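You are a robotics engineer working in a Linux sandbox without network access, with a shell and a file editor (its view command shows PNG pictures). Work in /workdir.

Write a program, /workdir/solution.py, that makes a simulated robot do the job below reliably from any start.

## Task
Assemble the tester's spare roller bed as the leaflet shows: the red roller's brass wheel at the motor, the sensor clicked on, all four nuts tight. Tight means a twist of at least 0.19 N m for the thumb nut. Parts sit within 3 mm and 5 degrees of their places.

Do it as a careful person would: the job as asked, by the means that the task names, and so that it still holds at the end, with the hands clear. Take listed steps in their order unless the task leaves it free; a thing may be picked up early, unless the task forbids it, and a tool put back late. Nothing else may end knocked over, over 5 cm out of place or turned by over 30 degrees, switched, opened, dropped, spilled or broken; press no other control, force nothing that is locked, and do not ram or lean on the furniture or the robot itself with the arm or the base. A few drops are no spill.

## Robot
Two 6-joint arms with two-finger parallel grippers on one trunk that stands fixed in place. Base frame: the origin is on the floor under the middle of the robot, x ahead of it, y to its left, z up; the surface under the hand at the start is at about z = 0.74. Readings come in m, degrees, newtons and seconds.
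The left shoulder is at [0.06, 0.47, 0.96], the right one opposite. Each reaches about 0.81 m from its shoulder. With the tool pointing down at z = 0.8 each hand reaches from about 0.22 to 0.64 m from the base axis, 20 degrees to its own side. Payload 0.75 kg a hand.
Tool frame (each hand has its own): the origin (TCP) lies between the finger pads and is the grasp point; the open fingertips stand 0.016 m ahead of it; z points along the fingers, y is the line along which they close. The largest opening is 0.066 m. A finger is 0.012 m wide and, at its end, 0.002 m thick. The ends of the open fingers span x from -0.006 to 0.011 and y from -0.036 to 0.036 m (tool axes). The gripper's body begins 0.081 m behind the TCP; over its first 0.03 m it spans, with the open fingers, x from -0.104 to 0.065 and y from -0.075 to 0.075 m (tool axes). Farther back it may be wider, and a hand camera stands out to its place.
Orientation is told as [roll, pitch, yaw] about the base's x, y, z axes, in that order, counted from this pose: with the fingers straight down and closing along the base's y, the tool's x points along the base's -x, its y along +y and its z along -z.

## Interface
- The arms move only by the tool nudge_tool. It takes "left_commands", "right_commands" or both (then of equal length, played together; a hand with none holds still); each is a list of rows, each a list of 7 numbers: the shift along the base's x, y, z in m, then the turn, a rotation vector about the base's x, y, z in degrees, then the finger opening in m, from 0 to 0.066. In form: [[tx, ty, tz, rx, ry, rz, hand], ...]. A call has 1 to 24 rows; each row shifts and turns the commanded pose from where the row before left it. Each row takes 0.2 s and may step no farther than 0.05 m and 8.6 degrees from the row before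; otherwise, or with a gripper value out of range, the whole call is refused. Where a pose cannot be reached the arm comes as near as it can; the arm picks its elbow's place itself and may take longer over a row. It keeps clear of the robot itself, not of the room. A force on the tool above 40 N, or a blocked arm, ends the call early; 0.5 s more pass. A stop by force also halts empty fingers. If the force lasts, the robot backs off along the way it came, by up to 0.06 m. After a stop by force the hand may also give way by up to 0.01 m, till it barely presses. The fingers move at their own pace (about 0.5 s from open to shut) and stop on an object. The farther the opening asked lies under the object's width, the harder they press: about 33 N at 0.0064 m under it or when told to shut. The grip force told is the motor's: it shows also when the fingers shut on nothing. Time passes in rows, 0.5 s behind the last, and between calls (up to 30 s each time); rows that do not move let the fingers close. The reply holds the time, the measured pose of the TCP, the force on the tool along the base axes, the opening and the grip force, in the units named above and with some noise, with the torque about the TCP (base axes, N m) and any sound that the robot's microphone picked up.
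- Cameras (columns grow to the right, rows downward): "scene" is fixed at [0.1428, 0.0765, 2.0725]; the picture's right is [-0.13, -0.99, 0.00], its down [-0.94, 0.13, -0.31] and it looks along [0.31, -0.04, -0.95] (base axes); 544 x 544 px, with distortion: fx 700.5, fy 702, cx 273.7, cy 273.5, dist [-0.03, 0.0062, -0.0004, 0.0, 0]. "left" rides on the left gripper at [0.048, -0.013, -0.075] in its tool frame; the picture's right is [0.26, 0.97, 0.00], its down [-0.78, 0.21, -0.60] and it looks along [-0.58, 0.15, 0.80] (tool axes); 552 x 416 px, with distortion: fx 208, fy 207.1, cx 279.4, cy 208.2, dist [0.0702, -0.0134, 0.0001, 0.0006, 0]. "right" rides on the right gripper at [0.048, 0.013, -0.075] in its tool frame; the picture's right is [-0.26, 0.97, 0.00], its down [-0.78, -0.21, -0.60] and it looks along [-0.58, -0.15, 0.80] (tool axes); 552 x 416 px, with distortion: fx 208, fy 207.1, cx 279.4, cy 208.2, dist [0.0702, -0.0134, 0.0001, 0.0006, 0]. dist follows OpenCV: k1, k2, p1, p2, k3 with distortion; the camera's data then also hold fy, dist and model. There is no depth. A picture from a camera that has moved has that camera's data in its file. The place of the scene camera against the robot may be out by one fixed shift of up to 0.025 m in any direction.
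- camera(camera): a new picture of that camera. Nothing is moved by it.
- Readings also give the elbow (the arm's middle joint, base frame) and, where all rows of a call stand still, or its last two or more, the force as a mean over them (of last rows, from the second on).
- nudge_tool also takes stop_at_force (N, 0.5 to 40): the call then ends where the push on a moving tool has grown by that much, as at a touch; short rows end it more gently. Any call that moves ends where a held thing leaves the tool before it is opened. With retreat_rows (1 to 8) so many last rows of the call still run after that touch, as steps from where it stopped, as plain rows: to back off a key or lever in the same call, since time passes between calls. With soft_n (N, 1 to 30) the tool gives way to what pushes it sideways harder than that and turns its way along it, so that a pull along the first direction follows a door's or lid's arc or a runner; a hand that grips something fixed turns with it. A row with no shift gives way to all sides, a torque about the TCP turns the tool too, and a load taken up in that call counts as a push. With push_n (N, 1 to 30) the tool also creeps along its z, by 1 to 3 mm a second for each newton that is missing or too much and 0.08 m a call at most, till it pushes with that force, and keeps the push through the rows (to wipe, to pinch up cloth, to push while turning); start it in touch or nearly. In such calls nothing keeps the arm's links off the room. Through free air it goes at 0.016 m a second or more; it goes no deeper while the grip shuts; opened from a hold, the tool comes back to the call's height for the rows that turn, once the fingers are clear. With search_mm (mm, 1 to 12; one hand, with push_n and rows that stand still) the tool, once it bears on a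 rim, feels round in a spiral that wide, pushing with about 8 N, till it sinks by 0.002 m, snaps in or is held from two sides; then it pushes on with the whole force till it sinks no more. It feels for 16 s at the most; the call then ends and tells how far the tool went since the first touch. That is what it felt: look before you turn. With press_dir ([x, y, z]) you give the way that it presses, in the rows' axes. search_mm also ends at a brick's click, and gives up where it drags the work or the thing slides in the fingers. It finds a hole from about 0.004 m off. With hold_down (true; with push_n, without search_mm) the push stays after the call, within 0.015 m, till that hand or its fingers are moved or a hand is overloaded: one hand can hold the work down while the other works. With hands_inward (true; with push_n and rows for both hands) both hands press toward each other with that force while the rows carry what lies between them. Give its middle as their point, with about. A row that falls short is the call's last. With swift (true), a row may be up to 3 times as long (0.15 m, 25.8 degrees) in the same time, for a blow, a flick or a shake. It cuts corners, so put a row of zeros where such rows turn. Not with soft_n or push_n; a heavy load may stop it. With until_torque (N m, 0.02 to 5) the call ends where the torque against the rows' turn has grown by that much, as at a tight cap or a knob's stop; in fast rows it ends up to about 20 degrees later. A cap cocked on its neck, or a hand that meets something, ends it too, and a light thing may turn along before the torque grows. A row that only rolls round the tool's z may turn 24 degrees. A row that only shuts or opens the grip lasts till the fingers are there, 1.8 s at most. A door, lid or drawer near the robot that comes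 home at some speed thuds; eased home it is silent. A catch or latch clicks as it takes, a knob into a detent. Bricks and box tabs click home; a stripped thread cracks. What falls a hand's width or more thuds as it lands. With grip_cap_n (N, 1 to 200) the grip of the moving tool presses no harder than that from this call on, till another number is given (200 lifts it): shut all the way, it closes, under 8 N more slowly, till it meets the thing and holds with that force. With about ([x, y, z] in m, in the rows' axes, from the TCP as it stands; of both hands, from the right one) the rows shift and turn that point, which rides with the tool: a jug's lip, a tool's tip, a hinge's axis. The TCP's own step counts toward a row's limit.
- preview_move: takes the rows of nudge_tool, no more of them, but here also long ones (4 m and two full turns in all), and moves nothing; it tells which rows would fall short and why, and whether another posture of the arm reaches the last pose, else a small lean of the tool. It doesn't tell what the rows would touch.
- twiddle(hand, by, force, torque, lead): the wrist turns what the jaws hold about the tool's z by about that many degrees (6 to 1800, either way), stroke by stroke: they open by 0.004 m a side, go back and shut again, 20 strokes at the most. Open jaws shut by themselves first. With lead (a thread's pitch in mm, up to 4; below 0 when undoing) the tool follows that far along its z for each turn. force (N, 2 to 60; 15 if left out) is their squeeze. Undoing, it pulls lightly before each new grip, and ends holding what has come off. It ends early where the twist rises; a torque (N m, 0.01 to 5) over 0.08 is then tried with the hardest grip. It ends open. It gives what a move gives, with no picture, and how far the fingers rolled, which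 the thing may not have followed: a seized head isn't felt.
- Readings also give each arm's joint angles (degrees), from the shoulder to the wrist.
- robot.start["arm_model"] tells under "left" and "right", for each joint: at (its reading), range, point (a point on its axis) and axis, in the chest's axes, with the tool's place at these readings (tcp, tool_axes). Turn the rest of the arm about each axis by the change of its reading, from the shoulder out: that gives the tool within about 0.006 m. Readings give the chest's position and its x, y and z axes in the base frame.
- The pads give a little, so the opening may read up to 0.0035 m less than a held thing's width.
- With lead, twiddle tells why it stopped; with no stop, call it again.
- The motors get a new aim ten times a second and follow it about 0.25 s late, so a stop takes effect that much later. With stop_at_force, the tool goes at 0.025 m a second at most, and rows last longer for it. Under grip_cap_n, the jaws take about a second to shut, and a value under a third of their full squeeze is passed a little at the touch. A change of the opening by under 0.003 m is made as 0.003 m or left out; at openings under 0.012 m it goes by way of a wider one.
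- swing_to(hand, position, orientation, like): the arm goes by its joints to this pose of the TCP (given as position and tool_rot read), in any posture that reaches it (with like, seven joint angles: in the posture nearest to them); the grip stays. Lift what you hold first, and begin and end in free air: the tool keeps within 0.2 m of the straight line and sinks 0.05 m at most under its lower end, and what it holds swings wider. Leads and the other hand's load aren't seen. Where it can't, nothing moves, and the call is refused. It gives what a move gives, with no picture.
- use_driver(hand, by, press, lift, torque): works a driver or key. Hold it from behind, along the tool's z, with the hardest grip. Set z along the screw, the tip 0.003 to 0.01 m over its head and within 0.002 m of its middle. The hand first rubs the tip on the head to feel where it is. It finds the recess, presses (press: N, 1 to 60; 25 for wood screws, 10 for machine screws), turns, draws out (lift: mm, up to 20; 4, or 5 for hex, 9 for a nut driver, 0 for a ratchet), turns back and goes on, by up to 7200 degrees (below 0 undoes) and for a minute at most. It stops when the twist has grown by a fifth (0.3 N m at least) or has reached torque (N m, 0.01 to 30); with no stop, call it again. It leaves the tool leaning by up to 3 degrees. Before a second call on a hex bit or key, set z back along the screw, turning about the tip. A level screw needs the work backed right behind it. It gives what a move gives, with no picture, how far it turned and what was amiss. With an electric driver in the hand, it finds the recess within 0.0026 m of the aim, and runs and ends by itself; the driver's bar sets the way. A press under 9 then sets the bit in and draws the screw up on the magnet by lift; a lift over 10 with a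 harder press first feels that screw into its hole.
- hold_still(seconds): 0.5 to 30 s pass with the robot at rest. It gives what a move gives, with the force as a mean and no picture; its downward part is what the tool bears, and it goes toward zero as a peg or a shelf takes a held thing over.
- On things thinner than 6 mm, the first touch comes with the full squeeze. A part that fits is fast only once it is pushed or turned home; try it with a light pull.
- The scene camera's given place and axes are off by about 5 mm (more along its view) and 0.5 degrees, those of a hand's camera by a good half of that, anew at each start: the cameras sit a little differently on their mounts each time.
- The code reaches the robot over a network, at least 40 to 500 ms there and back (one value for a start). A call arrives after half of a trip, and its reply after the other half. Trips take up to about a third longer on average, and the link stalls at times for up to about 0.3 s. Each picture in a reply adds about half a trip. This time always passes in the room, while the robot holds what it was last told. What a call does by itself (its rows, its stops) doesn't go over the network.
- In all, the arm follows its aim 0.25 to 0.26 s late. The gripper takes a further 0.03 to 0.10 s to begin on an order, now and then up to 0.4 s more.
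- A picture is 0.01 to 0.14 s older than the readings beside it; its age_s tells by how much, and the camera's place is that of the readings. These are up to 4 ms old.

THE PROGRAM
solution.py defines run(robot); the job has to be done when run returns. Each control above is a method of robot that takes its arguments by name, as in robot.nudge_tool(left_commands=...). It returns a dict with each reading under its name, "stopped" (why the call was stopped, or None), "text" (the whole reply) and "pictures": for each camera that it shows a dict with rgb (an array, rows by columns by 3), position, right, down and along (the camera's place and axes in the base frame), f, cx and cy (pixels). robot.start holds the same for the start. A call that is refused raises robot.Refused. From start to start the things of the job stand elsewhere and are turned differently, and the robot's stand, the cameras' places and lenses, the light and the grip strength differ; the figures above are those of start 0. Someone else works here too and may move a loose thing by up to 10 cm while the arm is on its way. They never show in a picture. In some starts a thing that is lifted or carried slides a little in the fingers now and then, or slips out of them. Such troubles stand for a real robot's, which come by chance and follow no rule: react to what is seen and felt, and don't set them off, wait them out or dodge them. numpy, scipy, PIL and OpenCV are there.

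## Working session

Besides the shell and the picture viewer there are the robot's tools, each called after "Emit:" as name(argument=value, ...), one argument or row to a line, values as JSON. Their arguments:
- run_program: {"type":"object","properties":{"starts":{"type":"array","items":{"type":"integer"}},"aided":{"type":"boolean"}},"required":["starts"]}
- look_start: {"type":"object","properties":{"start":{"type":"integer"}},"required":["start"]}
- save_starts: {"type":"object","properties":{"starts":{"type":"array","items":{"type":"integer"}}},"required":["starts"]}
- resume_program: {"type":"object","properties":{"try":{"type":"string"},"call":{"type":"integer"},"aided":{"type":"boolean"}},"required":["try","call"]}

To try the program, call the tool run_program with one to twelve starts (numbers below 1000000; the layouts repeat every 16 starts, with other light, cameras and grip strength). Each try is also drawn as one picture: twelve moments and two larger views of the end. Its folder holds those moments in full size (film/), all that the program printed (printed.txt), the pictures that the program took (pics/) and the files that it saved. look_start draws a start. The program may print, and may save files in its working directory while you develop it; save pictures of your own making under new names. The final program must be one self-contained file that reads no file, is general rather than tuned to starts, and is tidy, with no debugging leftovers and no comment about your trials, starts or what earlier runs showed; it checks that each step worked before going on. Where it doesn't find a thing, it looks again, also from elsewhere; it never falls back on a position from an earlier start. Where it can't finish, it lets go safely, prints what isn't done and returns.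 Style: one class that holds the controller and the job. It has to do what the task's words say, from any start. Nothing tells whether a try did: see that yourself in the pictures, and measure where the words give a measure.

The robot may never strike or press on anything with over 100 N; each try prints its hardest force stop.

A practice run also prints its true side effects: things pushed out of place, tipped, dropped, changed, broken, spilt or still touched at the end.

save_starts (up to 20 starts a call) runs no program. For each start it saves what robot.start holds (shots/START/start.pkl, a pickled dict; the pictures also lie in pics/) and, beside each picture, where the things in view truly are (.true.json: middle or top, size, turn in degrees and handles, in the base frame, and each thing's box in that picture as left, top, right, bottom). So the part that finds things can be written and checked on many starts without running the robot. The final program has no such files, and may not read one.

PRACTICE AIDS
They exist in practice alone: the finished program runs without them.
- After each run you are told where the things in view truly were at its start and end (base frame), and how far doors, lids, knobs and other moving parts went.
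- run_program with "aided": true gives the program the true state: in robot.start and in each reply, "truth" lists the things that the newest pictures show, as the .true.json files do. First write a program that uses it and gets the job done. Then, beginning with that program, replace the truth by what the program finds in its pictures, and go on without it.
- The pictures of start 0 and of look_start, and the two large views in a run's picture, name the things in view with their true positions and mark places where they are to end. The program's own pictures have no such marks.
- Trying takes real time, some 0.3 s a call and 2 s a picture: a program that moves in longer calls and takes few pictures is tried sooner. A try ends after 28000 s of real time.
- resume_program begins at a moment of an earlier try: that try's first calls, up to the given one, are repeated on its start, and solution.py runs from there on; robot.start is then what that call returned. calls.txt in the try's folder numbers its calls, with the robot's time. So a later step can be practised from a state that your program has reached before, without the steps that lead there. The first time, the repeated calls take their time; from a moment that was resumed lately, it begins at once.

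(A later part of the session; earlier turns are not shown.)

```bash
cd /workdir; cat src/m_robot.py src/m_seek.py src/n_pull.py
```

```text
JOINTS = [0, 1, 3, 4, 5, 6]
JOINT_RANGE = np.radians([[-165, -95, 10, -100, -95, -168], [165, 62, 170, 100, 118, 168]])
FRICTION_LEAD = 0.9 * np.radians([0.2, 0.83, 0.45, 0.13, 0.26, 0.22])
STIFFNESS = np.array([43, 265, 227, 10.4, 37, 10.4])
WRIST_BEHIND_TOOL, WRIST_REACH = 0.2, 0.59
GRIPPER_BODY = [(x, y * s, -0.09) for x, y in ((0.065, 0.075), (-0.065, 0.075), (-0.104, 0.04))
                for s in (-1, 1)]
TRUNK_FRONT = 0.133
WIDE_OPEN = 0.066
TRAVEL_HEIGHT = TABLE + 0.12
STROKE, NUT_GAPE = 300, 0.037
SURE_TWIST, FULL_TWIST = 0.27, 0.36
SCENE, BED = slice(18, 24), slice(24, 27)


class Setback(Exception):
    """A step did not work out."""


class RollerBedJob:
    def __init__(self, robot):
        self.robot = robot
        self.left, self.right = self.arms = self.new_arm("left", 1), self.new_arm("right", -1)
        self.read(robot.start)
        for arm in self.arms:
            reading = forward(arm.model, arm.q)[0]
            arm.aim = inverse(arm.model, pose(reading[:3, 3], DOWN), arm.q)
            arm.mount = inv(reading) @ make_view(robot.start["pictures"][arm.name]).T
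            arm.told_mount = arm.mount
        # Per arm six joint offsets and a shift, the scene camera's error, the frame's x, y, yaw.
        self.state = np.zeros(27)
        arm_doubt = np.r_[np.radians([1, 1, 1, 2.5, 2.5, 2.5]), [4 * MM] * 3]
        scene_doubt = np.r_[[15 * MM] * 3, np.radians([0.5] * 3)]
        self.doubt = np.diag(np.r_[arm_doubt, arm_doubt, scene_doubt, 1, 1, 1] ** 2)
        self.parts, self.fitted, self.misses, self.trays = [], [], [], np.zeros((0, 3))

    def new_arm(self, name, side):
        told, chest = self.robot.start["arm_model"][name], self.robot.start["chest position"]
        model = Record(zero=np.radians(told["at"])[JOINTS], axes=unit(np.array(told["axis"]))[JOINTS],
                       points=np.add(told["point"], chest)[JOINTS],
                       home=pose(np.add(told["tcp"], chest), squared_up(told["tool_axes"])))
        first = 0 if side > 0 else 9
        return Record(name=name, side=side, model=model, shoulder=model.points[1], sag=np.zeros(6),
                      offsets=slice(first, first + 6), shift=slice(first + 6, first + 9),
                      opening=WIDE_OPEN, held=None, parked=False)

    # Where the hands truly are

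    def read(self, reply):
        self.reply = reply
        for arm in self.arms:
            R = Rotation.from_euler("xyz", reply[arm.name + "_tool_rot"], degrees=True).as_matrix()
            q = np.radians(reply[arm.name + "_joint angles"])[JOINTS]
            arm.q = inverse(arm.model, pose(reply[arm.name + "_position"], R @ DOWN), q)
            arm.width = reply[arm.name + "_grip_width"]

    def tool(self, arm, q=None, state=None):
        q, state = arm.q if q is None else q, self.state if state is None else state
        return pose(state[arm.shift]) @ forward(arm.model, q + state[arm.offsets])[0]

    def joints_for(self, arm, goal, q=None):
        offsets = self.state[arm.offsets]
        if q is None:
            waist = heading(carry(goal, (0, 0, -WRIST_BEHIND_TOOL)) - arm.shoulder)
            wrist = arm.side * wrap(heading(-goal[:3, 0]) - waist)
            q = np.array([-arm.side * waist, 0.25, 1.35, 0, 1.55, wrist])
        return inverse(arm.model, pose(-self.state[arm.shift]) @ goal, q + offsets) - offsets

    def stretch(self, arm, goal):
        wrist = carry(goal, (0, 0, -WRIST_BEHIND_TOOL)) - self.state[arm.shift]
        return np.linalg.norm(wrist - arm.shoulder)

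    def reaches(self, arm, goal, rises=(0,)):
        """Whether the tool can take this pose, raised by each of these heights."""
        if any(self.stretch(arm, pose(UP * rise) @ goal) > WRIST_REACH for rise in rises):
            return False
        q = self.joints_for(arm, goal)
        body = carry(forward(arm.model, q)[0], GRIPPER_BODY)
        return body[:, 0].min() > TRUNK_FRONT and np.all((JOINT_RANGE[0] < q) & (q < JOINT_RANGE[1]))

    def awkwardness(self, arm, goal, rises):
        if not self.reaches(arm, goal, rises):
            return np.inf
        return (10 * (1 + goal[2, 2]) + 0.1 * self.joints_for(arm, goal)[5] ** 2
                + 15 * max(0, self.stretch(arm, goal) - 0.56))

    def leaning(self, arm, point, yaw=None, rises=(0,)):
        """The most upright pose at a point; by default the camera is on the shoulder's side."""
        outward = heading(point - arm.shoulder)
        upright = yawed(outward if yaw is None else yaw) @ DOWN
        for lean in np.radians(np.arange(0, 60, 2)):
            goal = pose(point, turn(yawed(outward) @ (0, -lean, 0)) @ upright)
            if self.reaches(arm, goal, rises):
                return goal
        raise Setback("a place is out of reach")

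    # Moving

    def send(self, aims, **options):
        """Plays joint aims, given by arm name; False if the hands were stopped or fell short."""
        arms = [arm for arm in self.arms if arm.name in aims]
        steps = []
        for arm in arms:
            poses = [forward(arm.model, q)[0] for q in (arm.aim, *aims[arm.name])]
            steps.append([gap(A, B) for A, B in zip(poses, poses[1:])])
            arm.aim, arm.parked = aims[arm.name][-1], False
        steps = np.array(steps)
        lengths = np.linalg.norm(steps.reshape(len(arms), -1, 2, 3), axis=3) / (0.048, 0.147)
        pieces = lengths.max((0, 2)).astype(int) + 1
        steps = np.repeat(steps / pieces[:, None], pieces, axis=1)
        steps[..., 3:] = np.degrees(steps[..., 3:])
        for first in range(0, steps.shape[1], 24):
            rows = {arm.name + "_commands": [[*row, arm.opening] for row in own.tolist()]
                    for arm, own in zip(arms, steps[:, first:first + 24])}
            self.read(self.robot.nudge_tool(**rows, **options))
            if self.reply["stopped"]:
                for arm in self.arms:
                    arm.aim = arm.q
                return False
            if "short by" in self.reply["text"]:
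                for arm in arms:
                    arm.aim = arm.q + arm.sag
                return False
        return True

    def route(self, arm, goal, q, step, count=1):
        """Joint angles along the straight way from q to the goal."""
        start, end = self.tool(arm, q)[:3, 3], self.joints_for(arm, goal)
        line = goal[:3, 3] - start
        count = max(count, int(max(np.linalg.norm(line) / step, np.abs(end - q).max() / 0.12)) + 1)
        path = []
        for t in np.arange(1, count + 1) / count:
            blend = q + t * (end - q)
            T = pose(start + t * line, self.tool(arm, blend)[:3, :3])
            path.append(self.joints_for(arm, T, blend))
        return path

    def aims_along(self, arm, path):
        """Aims that lead each joint through its friction and make up for its sag."""
        way = np.clip(np.diff([arm.q, *path], axis=0) * len(path) / np.radians(0.12), -1, 1)
        lead = way * FRICTION_LEAD
        return np.array([arm.q + lead[0], *(path + lead), path[-1] + lead[-1], path[-1]]) + arm.sag

    def move(self, arm, *goals, step=0.03, free=True):
        """Takes the tool through the goals; a move in free air also shows how the arm sags."""
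        path = [arm.q]
        for goal in goals:
            path += self.route(arm, goal, path[-1], step)
        if not self.send({arm.name: self.aims_along(arm, path[1:])}):
            raise Setback(self.reply["stopped"] or "a place is out of reach")
        if free:
            arm.sag = arm.sag + (path[-1] - arm.q) * (0.4 if len(path) < 5 else 0.7)

    def press(self, arm, *newtons):
        """Bears straight down with each of these forces in turn, from where the tool is."""
        give = -forward(arm.model, arm.q)[1][2] / STIFFNESS
        if not self.send({arm.name: arm.q + arm.sag + np.outer(newtons, give)}):
            raise Setback(self.reply["stopped"] or "a place is out of reach")

    def roll(self, arm, degrees, step=8, **options):
        """Turns the last joint alone, clockwise as seen from above; False if it was stopped."""
        angles = np.r_[np.linspace(0, degrees, int(abs(degrees) / step) + 2)[1:], degrees, degrees]
        aims = arm.aim - np.outer(np.radians(angles), arm.side * np.eye(6)[5])
        return self.send({arm.name: aims}, **options)

    def settle(self, arm, goal, within=1.5 * MM, tries=5):
        """Repeats a move until the tool rests close to the goal."""
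        for _ in range(tries):
            error = gap(self.tool(arm), goal)
            if np.linalg.norm(error * (1, 1, 0.5, 0.03, 0.03, 0.03)) < within:
                return
            self.move(arm, goal)

    def raised(self, arm, T, height):
        """The pose lifted to at least this height, and drawn in as far as the reach demands."""
        T = pose(UP * max(0, height - T[2, 3])) @ T
        inward = unit((arm.shoulder - T[:3, 3]) * (1, 1, 0))
        for distance in np.arange(0, 0.1, 0.004):
            if self.reaches(arm, pose(distance * inward) @ T):
                return pose(distance * inward) @ T
        return T

    def travel(self, arm, goal):
        here = self.tool(arm)
        self.move(arm, self.raised(arm, here, TRAVEL_HEIGHT), self.raised(arm, goal, TRAVEL_HEIGHT),
                  goal, step=0.04)

    def park(self, but=None):
        for arm in self.arms:
            if arm is not but and not arm.parked:
                self.travel(arm, self.leaning(arm, np.array([0.3, 0.48 * arm.side, 1.0])))
                arm.parked = True

    def grip(self, arm, opening, **options):
        arm.opening = opening
        rows = {arm.name + "_commands": [[0, 0, 0, 0, 0, 0, opening]] * 3}
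        self.read(self.robot.nudge_tool(**rows, **options))

    # Seeing

    def look(self, arm=None):
        """A view from a hand's camera, or else from the scene camera."""
        name = arm.name if arm else "scene"
        view = make_view(self.robot.camera(camera=name)["pictures"][name])
        view.arm, view.told = arm, view.T
        if arm:
            view.q = arm.q = inverse(arm.model, view.told @ inv(arm.told_mount), arm.q)
            cover(view, finger_shape(arm.width), inv(arm.mount))
        view.T = self.eye(view, self.state)
        if not arm:
            for other in self.arms:
                cover(view, self.bulk(other), inv(view.T))
        return view

    def bulk(self, arm):
        """An arm as three rough solids."""
        tool, cube = self.tool(arm), 0.04 * np.array(list(product((-1, 1), repeat=3)))
        elbow, wrist = self.reply[arm.name + "_elbow"], carry(tool, (0, 0, -WRIST_BEHIND_TOOL))
        hand = np.r_[GRIPPER_BODY, cube / 2, cube + (0.07, 0, -0.08)]
        return Record(solids=[np.r_[cube + arm.shoulder, cube + elbow], np.r_[cube + elbow, cube + wrist],
                              np.r_[cube + wrist, carry(tool, hand)]])

    def eye(self, view, state):
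        if view.arm:
            return self.tool(view.arm, view.q, state) @ view.arm.mount
        return pose(state[SCENE][:3]) @ view.told @ pose(R=turn(state[SCENE][3:]))

    def bed(self, state=None):
        x, y, yaw = (self.state if state is None else state)[BED]
        return pose((x, y, PLATE_TOP), yawed(yaw))

    def find_fingers(self, arm):
        """Learns from the open fingers in its picture how the camera sits on the hand."""
        view = make_view(self.robot.camera(camera=arm.name)["pictures"][arm.name])
        fit = search(view, finger_shape(arm.width), inv(arm.told_mount), spread(3, 0.3))
        if fit.score > 0.65:
            arm.mount = inv(fit.T)
        return fit.score > 0.65

    def foresee(self, view, state):
        """The frame's pose in the view, how it depends on the state, and what the state misses."""
        T = inv(self.eye(view, state)) @ self.bed(state)
        slopes = [untwist(inv(T) @ inv(self.eye(view, x)) @ self.bed(x)) * 1e5
                  for x in state + 1e-5 * np.eye(len(state))]
        return T, np.transpose(slopes), spread(0.7, 0.2, about=inv(T))

    def sight_frame(self, view):
        """Fits the frame in a view and corrects the state; returns its pose as seen, or None."""
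        T, H, noise = self.foresee(view, self.state)
        others = [(part.kind.shape, part.seat) for part in self.fitted]
        if view.arm and view.arm.held:
            held = view.arm.held
            others.append((held.kind.shape, inv(T) @ inv(view.arm.mount) @ held.in_hand))
        fit = search(view, FRAME.shape, T, H @ self.doubt @ H.T + noise, others)
        if fit.score < 0.45 or fit.support < 40:
            return None
        noise = noise + np.linalg.inv(fit.information + np.eye(6))
        state = self.state
        for _ in range(3):
            T, H, _ = self.foresee(view, state)
            gain = self.doubt @ H.T @ np.linalg.inv(H @ self.doubt @ H.T + noise)
            state = self.state + gain @ (untwist(inv(T) @ fit.T) + H @ (state - self.state))
        self.state, self.doubt = state, self.doubt - gain @ H @ self.doubt
        view.T = self.eye(view, state)
        return view.T @ fit.T

    def loosen_frame(self, mm, degrees):
        self.doubt[BED, BED] += np.diag([mm * MM, mm * MM, np.radians(degrees)]) ** 2

    # Finding things

    def overviews(self):
        """Views of the table: the scene camera's, then more and more from the raised hands."""
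        self.park()
        yield self.look()
        for arm in self.arms[::-1]:
            self.park(but=arm)
            arm.opening = WIDE_OPEN
            for bearing, distance in product((0.35, 0.9), (0.6, 0.45, 0.3)):
                point = arm.shoulder + yawed(-arm.side * bearing) @ (distance, 0, 0.03)
                self.travel(arm, self.leaning(arm, point))
                yield self.look(arm)

    def find_frame(self):
        for view in self.overviews():
            if self.doubt[BED, BED].max() < 0.1 and self.sight_frame(view) is not None:
                return
            best = max(spot(view, flatten(view), FRAME, 2), key=lambda frame: frame.merit)
            state, doubt = self.state.copy(), self.doubt.copy()
            self.state[BED] = *best.T[:2, 3], heading(best.T[:3, 0])
            self.loosen_frame(30, 3)
            if best.merit > 0.7 and self.sight_frame(view) is not None:
                return
            self.state, self.doubt = state, doubt
        raise Setback("the frame wasn't found")

    def spot_parts(self, view, kinds):
        """Adds the loose parts of these kinds that show in the view."""
        bed = inv(view.T) @ self.bed()
        cover(view, Record(solids=FRAME.shape.solids[1:]), bed)
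        for part in self.fitted:
            cover(view, part.kind.shape, bed @ part.seat)
        flat = flatten(view)
        if not view.arm:
            self.trays = tray_points(flat)
        for kind in kinds:
            wanted = sum(k is kind for k, _ in LEAFLET[len(self.fitted):])
            found = spot(view, flat, kind, wanted + 3) if wanted else []
            for part in found:
                part.merit -= 0.15 * sum(k is kind and np.linalg.norm((T - part.footing)[:2, 3]) < 0.015
                                         for k, T in self.misses)
            found.sort(key=lambda part: -part.merit)
            self.parts += [part for part in found[:wanted] if part.merit > 1.25]

    def survey(self):
        self.park()
        self.parts = []
        self.spot_parts(self.look(), (SENSOR, DRIVE_ROLLER, IDLE_ROLLER, BAR, NUT))

    def find(self, kind):
        """The likeliest loose part of a kind; if none is known, looks for one all over the table."""
        views = self.overviews()
        while not any(part.kind is kind for part in self.parts):
            view = next(views, None)
            if view is None:
                raise Setback(f"no {kind.name} was found")
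            self.spot_parts(view, [kind])
        return next(part for part in self.parts if part.kind is kind)

    # Pulling the frame within reach

    def study_frame(self, arm):
        """Looks at the frame from three sides, which shows how the arm's readings are off."""
        self.park(but=arm)
        seen = 0
        for height, swing in ((0.16, 0), (0.12, 0.8), (0.1, -0.8)):
            middle = self.bed()[:3, 3]
            outward = heading(middle - arm.shoulder)
            point = middle + yawed(outward + swing / 2) @ (-0.07, 0, height)
            self.travel(arm, self.leaning(arm, point, outward + swing))
            seen += self.sight_frame(self.look(arm)) is not None
        if seen < 2:
            raise Setback("the frame isn't where it was seen")

    def obstacles(self, but=None):
        parts = [carry(part.T, part.kind.shape.points) for part in self.parts if part is not but]
        return np.vstack([*parts, self.trays, UP])

    def unhandiness(self, spots):
        """How far (mm) the places on the frame are out of easy reach, for rows of x, y, yaw."""
        def placed(points):
            flat = np.array(points)[:, :2] @ (1, 1j)
            return (spots[:, :2] @ (1, 1j))[:, None] + np.exp(1j * spots[:, 2:]) * flat

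        def beyond(arm, points, reach):
            return (abs(placed(points) - arm.shoulder[:2] @ (1, 1j)) - reach).clip(0) / MM

        left, right = (beyond(arm, STUDS, 0.575) for arm in self.arms)
        near = (0.245 - placed(STUDS).real).clip(0) / MM
        bars = beyond(self.right, STUDS * (0, 1, 1), 0.575)
        rollers = beyond(self.left, [(x * MM, 0) for x in NOTCHES], 0.585)
        middle = beyond(self.right, [(0, 0)], 0.575)
        return (np.c_[near, np.minimum(left, right), middle].sum(1)
                + 0.15 * bars.sum(1) + 0.08 * rollers.sum(1) + 0.02 * right.sum(1))

    def best_spot(self):
        """Where to pull the frame along a clear straight way, and what that gains."""
        here = self.state[BED]
        square = here[2] - wrap(here[2], np.pi / 2)
        spots = np.array(list(product(np.arange(0.3, 0.42, 0.01), np.arange(-0.08, 0.07, 0.005),
                                      square + np.radians([-6, 0, 6]))))
        points = self.obstacles()[:, :2] @ (1, 1j)
        points = points[abs(points - (here[:2] @ (1, 1j) + 0.35) / 2) < 0.32]
        cost = self.unhandiness(spots)
        for t in np.arange(0.125, 1.1, 0.125):
            way = here + t * (spots - here)
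            local = (points - (way[:, :2] @ (1, 1j))[:, None]) * np.exp(-1j * way[:, 2:]) - 0.0185j
            outside = np.maximum(abs(local.real) - 0.114, abs(local.imag) - 0.0956)
            cost += 0.3 * (10 - outside.min(1, initial=1) / MM).clip(0)
        return spots[cost.argmin()], self.unhandiness(here[None])[0] - cost.min()

    def take_frame(self):
        """Each hand grips one of the two nearest rail ends; returns the grips."""
        bed = self.bed()
        teeth = sorted(STUDS * (0.945, 1, 0.32), key=lambda tooth: carry(bed, tooth)[0])[:2]
        teeth = np.array(sorted(teeth, key=lambda tooth: -carry(bed, tooth)[1]))
        width = 0.016 if teeth[0, 1] == teeth[1, 1] else 0.0345
        if teeth[:, 1].min() > 0:
            teeth[:, 0] = teeth[:, 0].clip(-0.05)  # clear of the motor
        across, grips = np.degrees(heading(teeth[0] - teeth[1])), []
        for arm, tooth in zip(self.arms, teeth):
            options = [pose(tooth) @ grip_at(-2, across + 90 * (arm.side - 1), lean)
                       for lean in range(22, 46, 2)]
            grip = next((G for G in options if self.reaches(arm, bed @ G, (0, 0.04))), None)
            if grip is None:
                raise Setback("the frame is out of reach")
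            arm.opening = width + 0.011
            self.travel(arm, pose(UP * 0.045) @ bed @ grip)
            goal = self.see_frame(arm) @ grip
            self.settle(arm, pose(UP * 0.025) @ goal)
            self.move(arm, goal, step=0.015)
            self.settle(arm, goal, within=2.5 * MM)
            grips.append(grip)
        for arm in self.arms:
            self.grip(arm, 0)
        if any(abs(arm.width - width) > 3 * MM for arm in self.arms):
            raise Setback("the frame isn't in the fingers")
        return grips

    def pull_frame(self, spot):
        start = self.state[BED].copy()
        grips = self.take_frame()
        held = [inv(self.bed()) @ self.tool(arm) for arm in self.arms]
        widths = [arm.width for arm in self.arms]
        way = unit((spot - start) * (1, 1, 0))
        change = spot + 0.012 * way - start
        shares = np.r_[0, np.linspace(0, 1, int(np.linalg.norm(change[:2]) / 0.025) + 4)]
        aims = {}
        for arm, grip in zip(self.arms, held):
            goals = [pose((x, y, PLATE_TOP), yawed(yaw)) @ grip
                     for x, y, yaw in start + np.outer(shares, change)]
            aims[arm.name] = np.array([self.joints_for(arm, goal) for goal in goals]) + arm.sag
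            # The waist is the softest joint: it has to lead for the pull to be straight.
            sideways = np.cross(unit(goals[0][:3, 3] - arm.shoulder), way)[2]
            aims[arm.name][:, 0] -= arm.side * np.radians(5) * sideways
        self.send(aims)
        self.send({arm.name: np.array([arm.q + arm.sag]) for arm in self.arms})
        ends = [carry(self.tool(arm), (0, 0, 0.016)) for arm in self.arms]
        teeth = [carry(grip, (0, 0, 0.016)) for grip in held]
        yaw = heading(ends[0] - ends[1]) - heading(teeth[0] - teeth[1])
        middle = np.mean(ends, 0) - yawed(yaw) @ np.mean(teeth, 0)
        self.state[BED] = middle[0], middle[1], yaw
        self.loosen_frame(8, 3)
        for arm, width in zip(self.arms, widths):
            self.grip(arm, width + 0.011)
        self.park()

    def see_frame(self, arm):
        bed = self.sight_frame(self.look(arm))
        if bed is None:
            raise Setback("the frame isn't where it was seen")
        return bed

    def bring_frame_near(self):
        for _ in range(3):
            spot, gain = self.best_spot()
            if gain < 6:
                return
            self.park()
            self.pull_frame(spot)
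            self.find_frame()
```

```bash
cd /workdir; cat src/o_handle.py src/p_nuts.py; cat dev/hook.py
```

```text
    # Picking up and putting down

    def sight_part(self, view, part, guesses, mm, tilt):
        """Updates a part's pose with the best fit near any of the guesses."""
        near = [other for other in self.parts
                if other is not part and np.linalg.norm((other.T - part.T)[:3, 3]) < 0.12]
        fits = [search(view, part.kind.shape, inv(view.T) @ T, spread(mm, tilt),
                       [(other.kind.shape, inv(T) @ other.T) for other in near]) for T in guesses]
        fit = max(fits, key=lambda fit: fit.score)
        if fit.score < 0.5 or fit.support < 15:
            self.misses.append((part.kind, part.footing))
            raise Setback(f"the {part.kind.name} isn't where it was seen")
        part.T = view.T @ fit.T

    def sight_held(self, view):
        arm, part = view.arm, view.arm.held
        doubt = spread((2, 0.3, 2), (1.5, 3, 1), about=inv(part.in_hand) @ pose((0, 0, 0.01)))
        fit = search(view, part.kind.shape, inv(arm.mount) @ part.in_hand, doubt)
        if fit.score < 0.45:
            raise Setback(f"the {part.kind.name} doesn't sit in the hand as it should")
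        part.in_hand = arm.mount @ fit.T

    def crowding(self, goal, opening, obstacles):
        """How much nearer than 6 mm the open fingers or the gripper's body come to something."""
        x, y, z = carry(inv(goal), obstacles).T / MM
        half = opening / MM / 2
        fingers = np.max([abs(x - 2) - 10, half - abs(y), abs(y) - half - 9 + 0.43 * z, z - 17], 0)
        body = np.max([abs(x + 12) - 92, abs(y) - 75, z + 75], 0)
        table = (carry(goal, GRIPPER_BODY)[:, 2].min() - TABLE) / MM - 20
        return max(0, 6 - min(fingers.min(), body.min(), table))

    def best_seat(self, arm, seats, grip):
        """Among equal seats on the frame, the handiest for this grip, and its cost."""
        costs = [self.awkwardness(arm, self.bed() @ seat @ grip, (0, 0.03)) for seat in seats]
        return seats[np.argmin(costs)], min(costs)

    def choose_grip(self, part, grips, seats=None):
        """The handiest arm and grip to take a part with, and to seat it with; None if there is none."""
        obstacles, options = self.obstacles(but=part), []
        for arm, grip in product(self.arms, grips):
            goal = part.T @ grip
            if goal[2, 2] < -0.7:
                options.append((self.awkwardness(arm, goal, (0, 0.03)) + 15 * goal[2, 1] ** 2, arm, grip))
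        best, lowest = None, 30
        for cost, arm, grip in sorted(options, key=lambda option: option[0]):
            if cost < lowest:
                opening = width_in(part.kind.shape, grip) + part.kind.gape
                cost += self.crowding(part.T @ grip, opening, obstacles)
            if cost < lowest and seats:
                cost += self.best_seat(arm, seats, grip)[1]
            if cost < lowest:
                best, lowest = (arm, grip), cost
        return best

    def hover(self, part, seats):
        """Brings a hand over a part; returns it, its grip, and whether that grip can seat the part."""
        direct = self.choose_grip(part, part.kind.grips, seats)
        choice = direct or self.choose_grip(part, part.kind.rough_grips)
        if not choice:
            self.misses.append((part.kind, part.footing))
            raise Setback(f"the {part.kind.name} is out of reach")
        arm, grip = choice
        self.park(but=arm)
        arm.opening = WIDE_OPEN
        self.travel(arm, self.raised(arm, part.T @ grip, part.T[2, 3] + 0.075))
        return arm, grip, direct is not None

    def pick(self, arm, part, grip):
        kind = part.kind
        width = width_in(kind.shape, grip)
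        self.sight_part(self.look(arm), part, [part.T], 3, kind.tilt)
        arm.opening = width + kind.gape
        self.move(arm, self.raised(arm, part.T @ grip @ pose((0, 0, -0.03)), 0))
        self.sight_part(self.look(arm), part, [part.T], 1.5, np.minimum(kind.tilt, 2))
        goal = part.T @ grip
        self.move(arm, goal, step=0.015)
        self.settle(arm, goal, within=1.2 * MM, tries=3)
        self.grip(arm, 0)
        if not width / 2 < arm.width < width + 3 * MM:
            raise Setback(f"the {kind.name} wasn't gripped")
        part.in_hand = inv(self.tool(arm)) @ part.T
        part.in_hand[1, 3] = inv(grip)[1, 3]
        arm.held = part
        self.move(arm, self.raised(arm, self.tool(arm), goal[2, 3] + 0.04), step=0.015)

    def free_place(self, arm):
        """The tool's pose that lays the held part on a clear and handy piece of the table."""
        part, options = arm.held, []
        corners = carry(part.in_hand, np.vstack(part.kind.shape.solids))
        tips = np.array(list(product((-0.006, 0.009), (-arm.width / 2 - 0.007, arm.width / 2 + 0.007), [0.016])))
        obstacles = np.r_[self.obstacles(but=part), carry(self.bed(), FRAME.shape.points[::4])][:, :2]
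        spots = np.array(list(product(np.arange(0.26, 0.5, 0.02), arm.side * np.arange(0.1, 0.44, 0.02))))
        for (rest, cost), yaw in product(part.kind.rests, range(0, 360, 30)):
            goal = turned(yaw) @ rest @ inv(part.in_hand)
            held, body = carry(goal, np.r_[corners, tips]), carry(goal, GRIPPER_BODY)
            floor = min(held[:, 2].min(), body[:, 2].min() - 0.012)
            drop = held[:len(corners), 2].min() - floor
            footprint = np.r_[held, body[body[:, 2] < floor + 0.08]][:, :2]
            sides = ConvexHull(footprint).equations
            beyond = (obstacles @ sides[:, :2].T + sides[:, 2]) - (spots @ sides[:, :2].T)[:, None]
            room = np.min([beyond.max(2).min(1), spots[:, 0] + held[:, 0].min() - 0.17,
                           0.52 - abs(spots[:, 1]) - abs(held[:, 1]).max()], 0)
            distance = np.linalg.norm(spots - arm.shoulder[:2], axis=1)
            costs = 300 * (0.035 - room).clip(0) + 10 * abs(distance - 0.4)
            goal = pose((*spots[costs.argmin()], TABLE - floor)) @ goal
            if goal[2, 2] < -0.5:
                options.append((cost + costs.min() + 300 * drop + self.awkwardness(arm, goal, (0, 0.05)), goal))
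        cost, goal = min(options, key=lambda option: option[0], default=(np.inf, None))
        if cost == np.inf:
            raise Setback(f"there is no place to lay the {part.kind.name} down")
        return goal

    def set_down(self, arm):
        goal = self.free_place(arm)
        self.travel(arm, pose(UP * 0.025) @ goal)
        self.settle(arm, pose(UP * 0.015) @ goal, within=3 * MM)
        self.move(arm, goal, step=0.005, free=False)
        self.let_go(arm)

    def let_go(self, arm):
        self.press(arm, 0)
        arm.held = None
        self.grip(arm, arm.width + 0.008)
        self.move(arm, self.raised(arm, self.tool(arm) @ pose((0, 0, -0.03)), 0), step=0.01)

    # Fitting the parts

    def aim_at(self, arm, seat):
        """Looks at the held part and the frame; returns the tool's pose that seats the part."""
        view = self.look(arm)
        self.sight_held(view)
        bed = self.sight_frame(view)
        if bed is None:
            raise Setback("the frame isn't where it was seen")
        return bed @ seat @ inv(arm.held.in_hand)

    def approaches(self, arm, seat, mouth):
        """Again and again lines the held part up over the mouth of its seat, later a little aside."""
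        self.settle(arm, pose(UP * (mouth + 0.007)) @ self.aim_at(arm, seat), within=3 * MM)
        for attempt in range(10):
            aside = yawed(2.4 * attempt) @ (1.2 * MM * (attempt > 2), 0, 0)
            goal = pose(aside) @ self.aim_at(arm, seat)
            above = pose(UP * (mouth + 0.004)) @ goal
            self.settle(arm, above, within=0.8 * MM)
            yield goal
            self.move(arm, pose(UP * 0.002) @ above, step=0.004, free=False)
        raise Setback(f"the {arm.held.kind.name} won't go on")

    def lower(self, arm, goal, height):
        """Lowers the held part to this height over its seat; whether it got there."""
        self.move(arm, pose(UP * (height - 0.003)) @ goal, step=0.004, free=False)
        return gap(goal, self.tool(arm))[2] < height + 0.004

    def looks_seated(self, arm, seat):
        return gap(self.aim_at(arm, seat), self.tool(arm))[2] < 0.004

    def holds_fast(self, arm):
        """Tries the held part with a light pull."""
        here = self.tool(arm)
        self.move(arm, pose(UP * 0.006) @ here, step=0.003, free=False)
        return gap(here, self.tool(arm))[2] < 0.0025

    def click_sensor(self, arm, seat):
        for goal in self.approaches(arm, seat, 0.008):
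            if self.lower(arm, goal, 0.001):
                for force in (25, 32):
                    self.press(arm, 8, 16, 22, force, force, force)
                    if "snap" in self.reply["text"]:
                        return
                if self.holds_fast(arm):
                    return

    def lay_roller(self, arm, seat):
        for goal in self.approaches(arm, seat, 0.014):
            if self.lower(arm, goal, 0) and self.looks_seated(arm, seat):
                return

    def lay_bar(self, arm, seat):
        for goal in self.approaches(arm, seat, 0.02):
            if self.lower(arm, goal, 0.011) and self.lower(arm, goal, 0) and self.looks_seated(arm, seat):
                return

    def start_nut(self, arm, seat):
        for goal in self.approaches(arm, seat, 0):
            self.lower(arm, goal, -0.001)
            stud = pose(carry(goal, arm.held.in_hand[:3, 3]))
            self.move(arm, *(stud @ pose(UP * -0.003) @ turned(-angle) @ inv(stud) @ goal
                             for angle in (8, 16, 24)), free=False)
            if self.holds_fast(arm):
                return

    def fit_part(self, kind, seat):
        seats = [seat @ T for T in kind.alike]
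        for _ in range(4):
            part = self.find(kind)
            view = self.look(self.hover(part, seats)[0])
            self.sight_part(view, part, [part.footing @ stance for stance in kind.stances], (6, 6, 5), kind.tilt)
            arm, grip, direct = self.hover(part, seats)
            self.pick(arm, part, grip)
            if direct:
                break
            self.set_down(arm)
            self.survey()
        else:
            raise Setback(f"the {kind.name} can't be gripped so that it fits")
        self.sight_held(self.look(arm))
        part.seat = self.best_seat(arm, seats, inv(part.in_hand))[0]
        self.travel(arm, self.raised(arm, self.bed() @ part.seat @ inv(part.in_hand), PLATE_TOP + 0.085))
        methods = {SENSOR.name: self.click_sensor, BAR.name: self.lay_bar, NUT.name: self.start_nut}
        methods.get(kind.name, self.lay_roller)(arm, part.seat)
        part.turned = 0
        self.parts = [other for other in self.parts if other is not part]
        self.fitted.append(part)
        self.let_go(arm)

    # Screwing the nuts down

    def twist_on(self, arm):
        return self.reply[arm.name + "_ft_torque"][2]

    def take_nut(self, arm, nut, tool):
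        """Centres the upright tool on a nut that is on its stud, and grips it."""
        sunk = min(0.5 + THREAD_PITCH * nut.turned / 360, STUD_TOP - RAIL_TOP - BAR_HEIGHT)
        view = self.look(arm)
        guess = inv(view.T) @ self.bed() @ pose(UP * -sunk * MM) @ nut.seat
        fit = search(view, NUT.shape, guess, spread((3, 3, 1), (0.5, 0.5, 0.01)))
        if fit.score < 0.45:
            raise Setback("the nut doesn't show on its stud")
        goal = pose((view.T @ fit.T)[:3, 3]) @ grip_at(-11, np.degrees(heading(-tool[:3, 0])))
        if gap(goal, self.tool(arm))[2] > 0.01:
            self.settle(arm, pose(UP * 0.02) @ goal)
        self.settle(arm, goal, within=1.2 * MM)
        self.grip(arm, 0)
        if not 0.02 < arm.width < 0.028:
            raise Setback("the nut wasn't gripped")
        self.press(arm, 0)

    def run_nut(self, arm, nut):
        """One long stroke; whether the nut came up against something."""
        for _ in range(2):
            before = arm.q[5]
            free = self.roll(arm, STROKE / 2, until_torque=0.15)
            nut.turned += abs(np.degrees(arm.q[5] - before))
            if not free or self.twist_on(arm) > 0.2:
                return True
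        return False

    def wring_nut(self, arm):
        """Turns on in small steps until the nut is tight or the pads slip; returns the highest twist."""
        highest = 0
        for _ in range(8):
            self.roll(arm, 4, step=2)
            highest = max(highest, self.twist_on(arm))
            if highest > FULL_TWIST:
                break
        return highest

    def screw_down(self, nut):
        top = (self.bed() @ nut.seat)[:3, 3]
        arm = min(self.arms, key=lambda arm: np.linalg.norm(top - arm.shoulder))
        above = pose(top + UP * 0.03) @ grip_at(-11, np.degrees(heading(top - arm.shoulder)) + STROKE / 2)
        if self.stretch(arm, above) > WRIST_REACH + 0.01:
            raise Setback("the nut is out of reach")
        self.park(but=arm)
        arm.opening = NUT_GAPE
        self.travel(arm, above)
        snug, twists = False, []
        for _ in range(20):
            self.take_nut(arm, nut, above)
            if snug:
                twists.append(self.wring_nut(arm))
                snug = twists[-1] > 0.17
            else:
                snug = self.run_nut(arm, nut)
            self.grip(arm, NUT_GAPE)
            if max(twists, default=0) > FULL_TWIST or sum(t > SURE_TWIST for t in twists) > 2:
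                self.move(arm, pose(UP * 0.03) @ self.tool(arm), step=0.01)
                return
            self.roll(arm, arm.side * np.degrees(arm.aim[5]) - STROKE / 2)
        raise Setback("the nut doesn't get tight")

    # The job

    def recover(self):
        """Puts away what a hand holds, withdraws, and looks at everything anew."""
        for arm in self.arms:
            self.grip(arm, arm.opening)
            if arm.held and arm.width > 0.005:
                self.move(arm, self.raised(arm, self.tool(arm), TRAVEL_HEIGHT), step=0.01)
                self.set_down(arm)
            arm.held = None
            if arm.opening == 0:
                self.grip(arm, min(arm.width + 0.008, WIDE_OPEN))
        self.park()

    def persist(self, step, *arguments):
        """Does a step; after a setback it starts afresh, a few times over."""
        for attempt in range(7):
            try:
                if attempt:
                    self.recover()
                    self.loosen_frame(3, 1)
                    self.find_frame()
                    self.survey()
                return step(*arguments)
            except (Setback, self.robot.Refused) as setback:
                reason = setback
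        raise Setback(reason)

    def calibrate(self):
        for arm in self.arms:
            self.find_fingers(arm)
        self.find_frame()
        for arm in self.arms:
            self.study_frame(arm)
        self.find_frame()
        self.survey()

    def assemble(self):
        done = 0
        try:
            self.persist(self.calibrate)
            self.persist(self.bring_frame_near)
            for done, (kind, seat) in enumerate(LEAFLET):
                self.persist(lambda: len(self.fitted) > done or self.fit_part(kind, seat))
                if kind is NUT:
                    self.persist(self.screw_down, self.fitted[-1])
            print("The roller bed is assembled.")
        except Setback as setback:
            print(f"Stopped: {setback}. Not done:", ", ".join(kind.name for kind, _ in LEAFLET[done:]))
        self.recover()


def run(robot):
    RollerBedJob(robot).assemble()
exec(open('/workdir/dev/lib.py').read())
LOG=[]; WATCH=True
def say(*a):
    print(*a,file=open('log.txt','a'))
class Counted:
    def __init__(s,robot,n=0): s._r=robot; s.n=n; s.start=robot.start; s.Refused=robot.Refused; s.truth=[]; s.last=None
    def __getattr__(s,k):
        f=getattr(s._r,k)
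        def g(**kw):
            r=f(**kw); s.n+=1; s.last=r
            if r.get('truth'): s.truth=r['truth']
            if r.get('stopped') and 'torque grew' not in r['stopped']: say(s.n,'STOPPED',r['stopped'][:110])
            for l in r.get('text','').splitlines():
                if k!='camera' and not l.startswith(('time','left_','right_','chest','left joints','right joints','stopped')): say(s.n,'TEXT',l[:200])
            return r
        return g
_search=search
def N(): return JOB.robot.n if 'JOB' in globals() else 0
def search(view,shape,guess,doubt,others=(),**k):
    t=time.time(); fit=_search(view,shape,guess,doubt,others,**k)
    i=len(LOG); LOG.append(1)
    say(N(),'   fit%d'%i,getattr(shape,'name','fingers'),'score %.2f sup %.0f'%(fit.score,fit.support),mmdeg(untwist(inv(guess)@fit.T)))
    os.makedirs('fits',exist_ok=True)
    d={k:v for k,v in vars(view).items() if k not in('image','arm','rgb','free')}
    d['rgb']=cv2.imencode('.jpg',view.rgb,[1,95])[1]; d['free']=cv2.imencode('.png',view.free.astype(np.uint8))[1]
    nm=lambda s:getattr(s,'name',None) or s
    pickle.dump((d,nm(shape),guess,doubt,[(nm(s),T) for s,T in others],fit),open('fits/%03d.pkl'%i,'wb'))
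    return fit
def truth_pose(o):
    T=pose(o['centre'],yawed(np.radians(o['yaw']))); n=o['name']
    if 'frame' in n: T=T@pose((0,-0.0185,0)); T[2,3]=PLATE_TOP
    up={'speed sensor':0.0117,'thumb nut':0.0075,'clamp bar':0.0058}.get(n,0)
    return T@pose((0,-0.008*(n=='drive roller'),up))
class Pk(pickle.Pickler):
    def persistent_id(s,o):
        for n,k in KINDS.items():
            if o is k: return n
class Un(pickle.Unpickler):
    def persistent_load(s,n): return KINDS[n]
def checkpoint(job,name):
    r=job.robot; d=dict(vars(job)); d.pop('robot'); Pk(open('ck_%s.pkl'%name,'wb')).dump((d,r.n,r.truth))
def restore(robot,path):
    global JOB
    d,n,tr=Un(open(path,'rb')).load(); JOB=job=RollerBedJob.__new__(RollerBedJob); vars(job).update(d); job.robot=Counted(robot,n); job.robot.truth=tr; return job
def tell_truth(j,names=None):
    j.look(); tr=j.robot.truth; F=[truth_pose(o) for o in tr if 'frame' in o['name']]
    for o in tr:
        if F and o['name'] in KINDS and o['name']!='roller bed frame':
            p=carry(inv(F[0]),o['centre'])*1e3
            if abs(p[0])<130 and abs(p[1])<100 and (names is None or names in o['name']): say('   TRUE',o['name'],p,'yaw %.0f'%wrap(o['yaw']-np.degrees(heading(F[0][:3,0])),360),'tilt',o['tilt'])
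def watch(name,before=None,after=None):
    f=getattr(RollerBedJob,name)
    def g(s,*a,**k):
        if before:
            m=before(s,*a,**k)
            if m is not None: say(N(),name,*m)
        try: r=f(s,*a,**k)
        except Setback as e:
            if not getattr(e,'told',0): e.told=1; say(N(),'SETBACK in',name,':',e)
            raise
        if after: say(N(),' ',name,'->',*after(s,r,*a,**k))
        return r
    setattr(RollerBedJob,name,g)
def _ck(s,tag): checkpoint(s,str(N())); return tag,'t%.0f'%s.reply['time']
def lean_of(T): return 'lean %.0f roll %.0f yaw %.0f'%(np.degrees(np.arccos(np.clip(-T[2,2],-1,1))),np.degrees(np.arcsin(T[2,1])),np.degrees(heading(-T[:3,0])))
watch('fit_part',lambda s,k,seat:_ck(s,'==== %s %s'%(k.name,seat[:2,3]*1e3)))
watch('screw_down',lambda s,n:_ck(s,'===='),lambda s,r,n:('turned %.0f'%n.turned,))
watch('bring_frame_near',lambda s:_ck(s,'===='),lambda s,r:(s.state[BED],'unhandy %.1f'%s.unhandiness(s.state[BED][None])[0]))
watch('calibrate',lambda s:('====',)); watch('recover',lambda s:_ck(s,''))
watch('best_spot',None,lambda s,r:(s.state[BED],r[0],'%.1f'%r[1])); watch('find_frame',None,lambda s,r:(s.state[BED],))
watch('spot_parts',None,lambda s,r,v,k:[v.arm.name if v.arm else 'scene']+['%s(%.0f %.0f %.2f)'%(p.kind.name[:1]+p.kind.name[-3:],*p.T[:2,3]*1e3,p.merit) for p in s.parts])
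watch('pick',lambda s,a,p,g:(a.name,p.T[:3,3]*1e3,'tilt %.0f'%np.degrees(np.arccos(min(1,p.T[2,2]))),lean_of(p.T@g)),lambda s,r,a,p,g:(a.width,mmdeg(untwist(g@p.in_hand))))
watch('free_place',None,lambda s,r,a:(r[:3,3],lean_of(r)))
watch('lower',None,lambda s,r,a,g,h:(r,mmdeg(gap(pose(UP*h)@g,s.tool(a))),lean_of(g),s.reply[a.name+'_force']))
watch('looks_seated',None,lambda s,r,*a:(r,)); watch('holds_fast',None,lambda s,r,*a:(r,))
watch('run_nut',None,lambda s,r,a,n:(a.name,r,'%.0f'%n.turned,a.width,s.twist_on(a))); watch('wring_nut',None,lambda s,r,a:(r,a.width))
for _n in('move','press','take_nut','take_frame','sight_part','sight_held','aim_at','hover','find'): watch(_n)
def run(robot):
    global JOB
    t=time.time(); JOB=j=RollerBedJob(Counted(robot)); j.assemble(); tell_truth(j); say('END t%.0f real %.0f cpu %.0f'%(j.reply['time'],time.time()-t,time.process_time()))
```

```bash
cd /workdir; ls runs | tail -5; ls runs/032_start2 | head -40; head -30 runs/032_start2/calls.txt | cut -c1-200; grep -v " fit[0-9]" runs/032_start2/log.txt | cut -c1-200 | head -70
```

```text
026_start2
027_start2
028_start2
029_start2
032_start2
calls.txt
ck_116.pkl
ck_141.pkl
ck_150.pkl
ck_156.pkl
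ck_177.pkl
ck_205.pkl
ck_22.pkl
ck_230.pkl
ck_241.pkl
ck_247.pkl
ck_272.pkl
ck_363.pkl
ck_393.pkl
ck_43.pkl
ck_494.pkl
ck_524.pkl
ck_628.pkl
ck_64.pkl
ck_654.pkl
ck_740.pkl
ck_91.pkl
film
film.png
fits
log.txt
pics
printed.txt
solution.py
1 0.3 s camera
2 1.2 s camera
3 5.5 s nudge_tool
4 9.4 s nudge_tool
5 9.8 s camera
6 16.4 s nudge_tool
7 16.8 s camera
8 21.7 s nudge_tool
9 22.1 s camera
10 27.9 s nudge_tool
11 28.3 s camera
12 34.9 s nudge_tool
13 36.4 s nudge_tool
14 40.9 s nudge_tool
15 41.3 s camera
16 46.3 s nudge_tool
17 46.6 s camera
18 52.7 s nudge_tool
19 53.1 s camera
20 58.6 s nudge_tool
21 59.0 s camera
22 60.3 s camera
23 68.1 s nudge_tool
24 68.5 s camera
25 71.1 s nudge_tool
26 72.8 s nudge_tool
27 74.8 s nudge_tool
28 80.7 s nudge_tool
29 82.2 s nudge_tool
30 82.6 s camera
0 calibrate ====
5   find_frame -> [ 0.4   0.06 -1.8 ]
21   find_frame -> [ 0.41  0.05 -1.8 ]
22   spot_parts -> scene ssor(453 -341 1.81) rler(545 298 1.54) iler(552 250 1.54) iler(539 346 1.51) iler(533 394 1.49) cbar(530 -242 1.88) cbar(580 -242 1.87) tnut(302 -342 1.96) tnut(466 -274 1.95)
22 bring_frame_near ==== t59
22   best_spot -> [ 0.41  0.05 -1.8 ] [ 0.31  0.02 -1.57] 84.9
43   find_frame -> [0.31 0.01 4.72]
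43   best_spot -> [0.31 0.01 4.72] [0.31 0.02 4.71] -0.8
43   bring_frame_near -> [0.31 0.01 4.72] unhandy 3.8
43 fit_part ==== sensor [0. 0.] t112
46 pick right [ 448.7  -341.2   765.62] tilt 0 lean 0 roll -0 yaw -1
53   pick -> 0.0192 [-0.    1.06  0.07  0.24  0.11  0.07]
60   lower -> True [ 0.13  0.1  -0.09  0.12 -0.23  0.11] lean 1 roll -1 yaw 1 [-2.2, -4.7, 1.1]
61 TEXT heard: snap
64 fit_part ==== red roller [-67.   0.] t153
68 pick left [542.63 295.59 757.53] tilt 0 lean 0 roll -0 yaw 7
74   pick -> 0.0192 [ 0.   -1.19  0.05 -0.08 -0.07 -0.14]
87   lower -> True [ 0.12  0.42 -0.11  0.04  0.12 -0.13] lean 0 roll -0 yaw -179 [-2.8, 2.6, 4.5]
88   looks_seated -> True
91 fit_part ==== idle roller [-33.   0.] t212
95 pick left [549.33 248.34 756.33] tilt 0 lean 0 roll 0 yaw 7
101   pick -> 0.019 [ 0.   -0.88 -0.12  0.06 -0.04  0.04]
112   lower -> True [-1.83  0.24  0.67 -0.14 -0.13 -0.22] lean 1 roll -0 yaw 0 [-5.0, 6.4, 1.1]
113   looks_seated -> True
116 fit_part ==== idle roller [33.  0.] t261
119 pick left [537.55 344.95 756.42] tilt 0 lean 0 roll 0 yaw 7
126   pick -> 0.0187 [ 0.   -0.23  2.06 -0.06 -0.01 -0.14]
137   lower -> True [-0.11  0.35 -0.18 -0.14 -0.04 -0.12] lean 0 roll -0 yaw 0 [-2.7, 4.6, -1.1]
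138   looks_seated -> True
141 fit_part ==== idle roller [67.  0.] t309
144 pick left [531.42 393.36 756.69] tilt 0 lean 0 roll -0 yaw 7
150 STOPPED stopped in row 6 (left hand): the held thing left the tool; the commanded pose is now the measured one
150 SETBACK in move : stopped in row 6 (left hand): the held thing left the tool; the commanded pose is now the measured one
150 recover  t328
155   find_frame -> [0.31 0.02 4.72]
156   spot_parts -> scene iler(536 392 1.46) cbar(528 -242 1.89) cbar(578 -243 1.88) tnut(299 -341 1.95) tnut(464 -274 1.95) tnut(464 -139 1.78) tnut(441 -191 1.70)
156 fit_part ==== idle roller [67.  0.] t337
159 pick left [529.83 391.35 756.46] tilt 0 lean 0 roll 0 yaw 8
165   pick -> 0.019 [ 0.   -0.28  0.45 -0.21  0.12 -0.01]
173   lower -> True [-1.33  0.35 -0.24 -0.25 -0.13 -0.12] lean 4 roll -4 yaw 0 [-2.5, 1.7, 2.0]
174   looks_seated -> True
177 fit_part ==== clamp bar [ 0. 61.] t381
182 pick right [ 529.26 -237.26  758.18] tilt 11 lean 13 roll -10 yaw 90
189   pick -> 0.0154 [ 0.95  0.    0.59  0.14 -0.06  0.01]
200   lower -> True [-0.56  2.2   2.66  0.63 -0.21  0.1 ] lean 7 roll -2 yaw 91 [-2.6, -4.6, -1.6]
201   lower -> True [-1.03  2.2   1.69  0.44 -0.2   0.24] lean 7 roll -2 yaw 91 [-4.7, -5.6, -2.6]
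202   looks_seated -> True
205 fit_part ==== clamp bar [  0. -61.] t438
208 pick right [ 579.56 -237.7   757.8 ] tilt 10 lean 10 roll -10 yaw 89
214   pick -> 0.0154 [ 0.64  0.    0.57 -0.05 -0.19  0.05]
225   lower -> True [-0.05  1.47 -0.26  0.67 -0.16  0.27] lean 2 roll 2 yaw 90 [2.2, 3.2, -0.9]
226   lower -> True [-0.12  1.37  0.36  0.58 -0.25  0.2 ] lean 2 roll 2 yaw 90 [0.1, 0.2, 0.5]
227   looks_seated -> True
230 fit_part ==== thumb nut [-98. -61.] t485
233 pick right [ 298.89 -342.61  754.64] tilt 0 lean 16 roll -0 yaw 35
241 SETBACK in pick : the thumb nut wasn't gripped
241 recover  t516
246   find_frame -> [0.31 0.02 4.72]
247   spot_parts -> scene tnut(326 -321 1.93) tnut(464 -274 1.92) tnut(464 -139 1.78) tnut(442 -191 1.71)
247 fit_part ==== thumb nut [-98. -61.] t527
250 pick right [ 325.3  -321.79  754.18] tilt 0 lean 16 roll -0 yaw 30
259   pick -> 0.0247 [-1.12 -0.65 -0.29 -0.07  0.35  0.13]
267   lower -> True [-0.54 -0.52  0.3   0.1   0.16  0.11] lean 16 roll -0 yaw 75 [-0.5, -1.6, 4.5]
269   holds_fast -> True
272 screw_down ==== t584
286   run_nut -> left False 300 0.0245 0.06
299   run_nut -> left False 602 0.023 0.07
308   run_nut -> left False 903 0.0245 -0.01
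317   run_nut -> left False 1203 0.023 0.1
326   run_nut -> left False 1504 0.023 0.02
```

```bash
cd /workdir; cat dev/lib.py; cat dev/showfits.py; ls -la --time-style=full-iso runs/032_start2/pics | head -20; ls runs/032_start2/pics | wc -l
```

```text
import glob,pickle,json,time,sys,os
from PIL import Image
SOURCE=''.join(open(_f).read() for _f in sorted(glob.glob('/workdir/src/[a-z]_*.py')))
import linecache; linecache.cache['all.py']=(len(SOURCE),None,SOURCE.splitlines(True),'all.py')
exec(compile(SOURCE,'all.py','exec'))
np.set_printoptions(precision=2,suppress=True,linewidth=200)
def mmdeg(x): return np.r_[np.asarray(x[:3])*1e3,np.degrees(x[3:])]
def overlay(view,items,scale=2,mask=True,gamma=0.75):
    im=(np.clip(view.rgb/230,0,1)**gamma*255).astype(np.uint8)
    im=cv2.resize(im,None,fx=scale,fy=scale,interpolation=cv2.INTER_CUBIC)
    if mask:
        m=cv2.resize(view.free.astype(np.uint8),None,fx=scale,fy=scale,interpolation=cv2.INTER_NEAREST)
        im[cv2.morphologyEx(m,cv2.MORPH_GRADIENT,np.ones((2,2),np.uint8))>0]=(255,255,0)
    for it in items:
        shape,T,col=it[:3]; others=it[3] if len(it)>3 else ()
        for p in in_picture(view,T,*visible_edges(shape,T,others))[1]:
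            cv2.circle(im,tuple(np.rint(((p+.5)*scale-.5)*16).astype(int)),int(8*scale),col,-1,cv2.LINE_AA,4)
    return im
def sheet(ims,cols,out='/workdir/pics/a.png'):
    ims=list(ims); h=max(i.shape[0] for i in ims); w=max(i.shape[1] for i in ims)
    ims=[np.pad(i,((0,h-i.shape[0]),(0,w-i.shape[1]),(0,0))) for i in ims]
    while len(ims)%cols: ims.append(np.zeros_like(ims[0]))
    Image.fromarray(np.vstack([np.hstack(ims[i:i+cols]) for i in range(0,len(ims),cols)])).save(out)
def load_picture(path):
    d=json.load(open(path[:-4]+'.json')); d['rgb']=np.array(Image.open(path).convert('RGB')); return d
KINDS={'speed sensor':SENSOR,'drive roller':DRIVE_ROLLER,'idle roller':IDLE_ROLLER,'clamp bar':BAR,'thumb nut':NUT,'roller bed frame':FRAME}
for _k in KINDS.values(): _k.shape.name=_k.name
def load_fit(run,i):
    d,shape,guess,doubt,others,fit=pickle.load(open('%s/fits/%03d.pkl'%(run,int(i)),'rb')); v=Record(**d); v.arm=None
    v.rgb=cv2.imdecode(v.rgb,1); v.free=cv2.imdecode(v.free,0)>0; v.image=cv2.GaussianBlur(np.sqrt(v.rgb.astype(np.float32)/255+0.02),(0,0),0.6)
    sh=lambda n:[k.shape for k in KINDS.values() if k.name==n][0] if isinstance(n,str) else n
    return v,sh(shape),guess,doubt,[(sh(s),T) for s,T in others],fit
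exec(open('/workdir/dev/lib.py').read())
run=sys.argv[1]; ims=[]; sc=float(os.environ.get('S',1.2))
for i in sys.argv[2:]:
    v,shape,guess,doubt,others,fit=load_fit(run,i)
    z=int(os.environ.get('Z',0))
    im=overlay(v,([(shape,guess,(0,90,255),others)] if os.environ.get('G') else [])+[(shape,fit.T,(255,0,0),others)],z or 2)
    if z:
        c=project(v,carry(fit.T,(0,0,0))); w=280//z*z; c=np.clip((c*z).astype(int),w,np.array(im.shape[1::-1])-w); im=im[c[1]-w:c[1]+w,c[0]-w:c[0]+w].copy()
    else: im=cv2.resize(im,None,fx=sc/2,fy=sc/2,interpolation=cv2.INTER_AREA)
    cv2.putText(im,'%s %.2f %.0f'%(i,fit.score,fit.support),(4,16),0,.6,(255,0,255),2); ims.append(im)
sheet(ims,int(os.environ.get('C',3)))
total 43672
drwxr-xr-x 2 agent agent  12288 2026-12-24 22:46:13.120890753 +0000 .
drwxr-xr-x 5 agent agent   4096 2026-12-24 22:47:03.021761540 +0000 ..
-rw-r--r-- 1 agent agent    272 1970-01-01 00:00:00.000000000 +0000 000_left.json
-rw-r--r-- 1 agent agent 298203 1970-01-01 00:00:00.000000000 +0000 000_left.png
-rw-r--r-- 1 agent agent    279 1970-01-01 00:00:00.000000000 +0000 000_right.json
-rw-r--r-- 1 agent agent 340092 1970-01-01 00:00:00.000000000 +0000 000_right.png
-rw-r--r-- 1 agent agent    272 1970-01-01 00:00:00.000000000 +0000 000_scene.json
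-rw-r--r-- 1 agent agent 416034 1970-01-01 00:00:00.000000000 +0000 000_scene.png
-rw-r--r-- 1 agent agent    275 1970-01-01 00:00:00.000000000 +0000 001_left.json
-rw-r--r-- 1 agent agent 298810 1970-01-01 00:00:00.000000000 +0000 001_left.png
-rw-r--r-- 1 agent agent    279 1970-01-01 00:00:00.000000000 +0000 002_right.json
-rw-r--r-- 1 agent agent 340528 1970-01-01 00:00:00.000000000 +0000 002_right.png
-rw-r--r-- 1 agent agent    270 1970-01-01 00:00:00.000000000 +0000 006_scene.json
-rw-r--r-- 1 agent agent 415379 1970-01-01 00:00:00.000000000 +0000 006_scene.png
-rw-r--r-- 1 agent agent    276 1970-01-01 00:00:00.000000000 +0000 009_left.json
-rw-r--r-- 1 agent agent 301366 1970-01-01 00:00:00.000000000 +0000 009_left.png
-rw-r--r-- 1 agent agent    273 1970-01-01 00:00:00.000000000 +0000 012_left.json
-rw-r--r-- 1 agent agent 291892 1970-01-01 00:00:00.000000000 +0000 012_left.png
-rw-r--r-- 1 agent agent    277 1970-01-01 00:00:00.000000000 +0000 015_left.json
276
```

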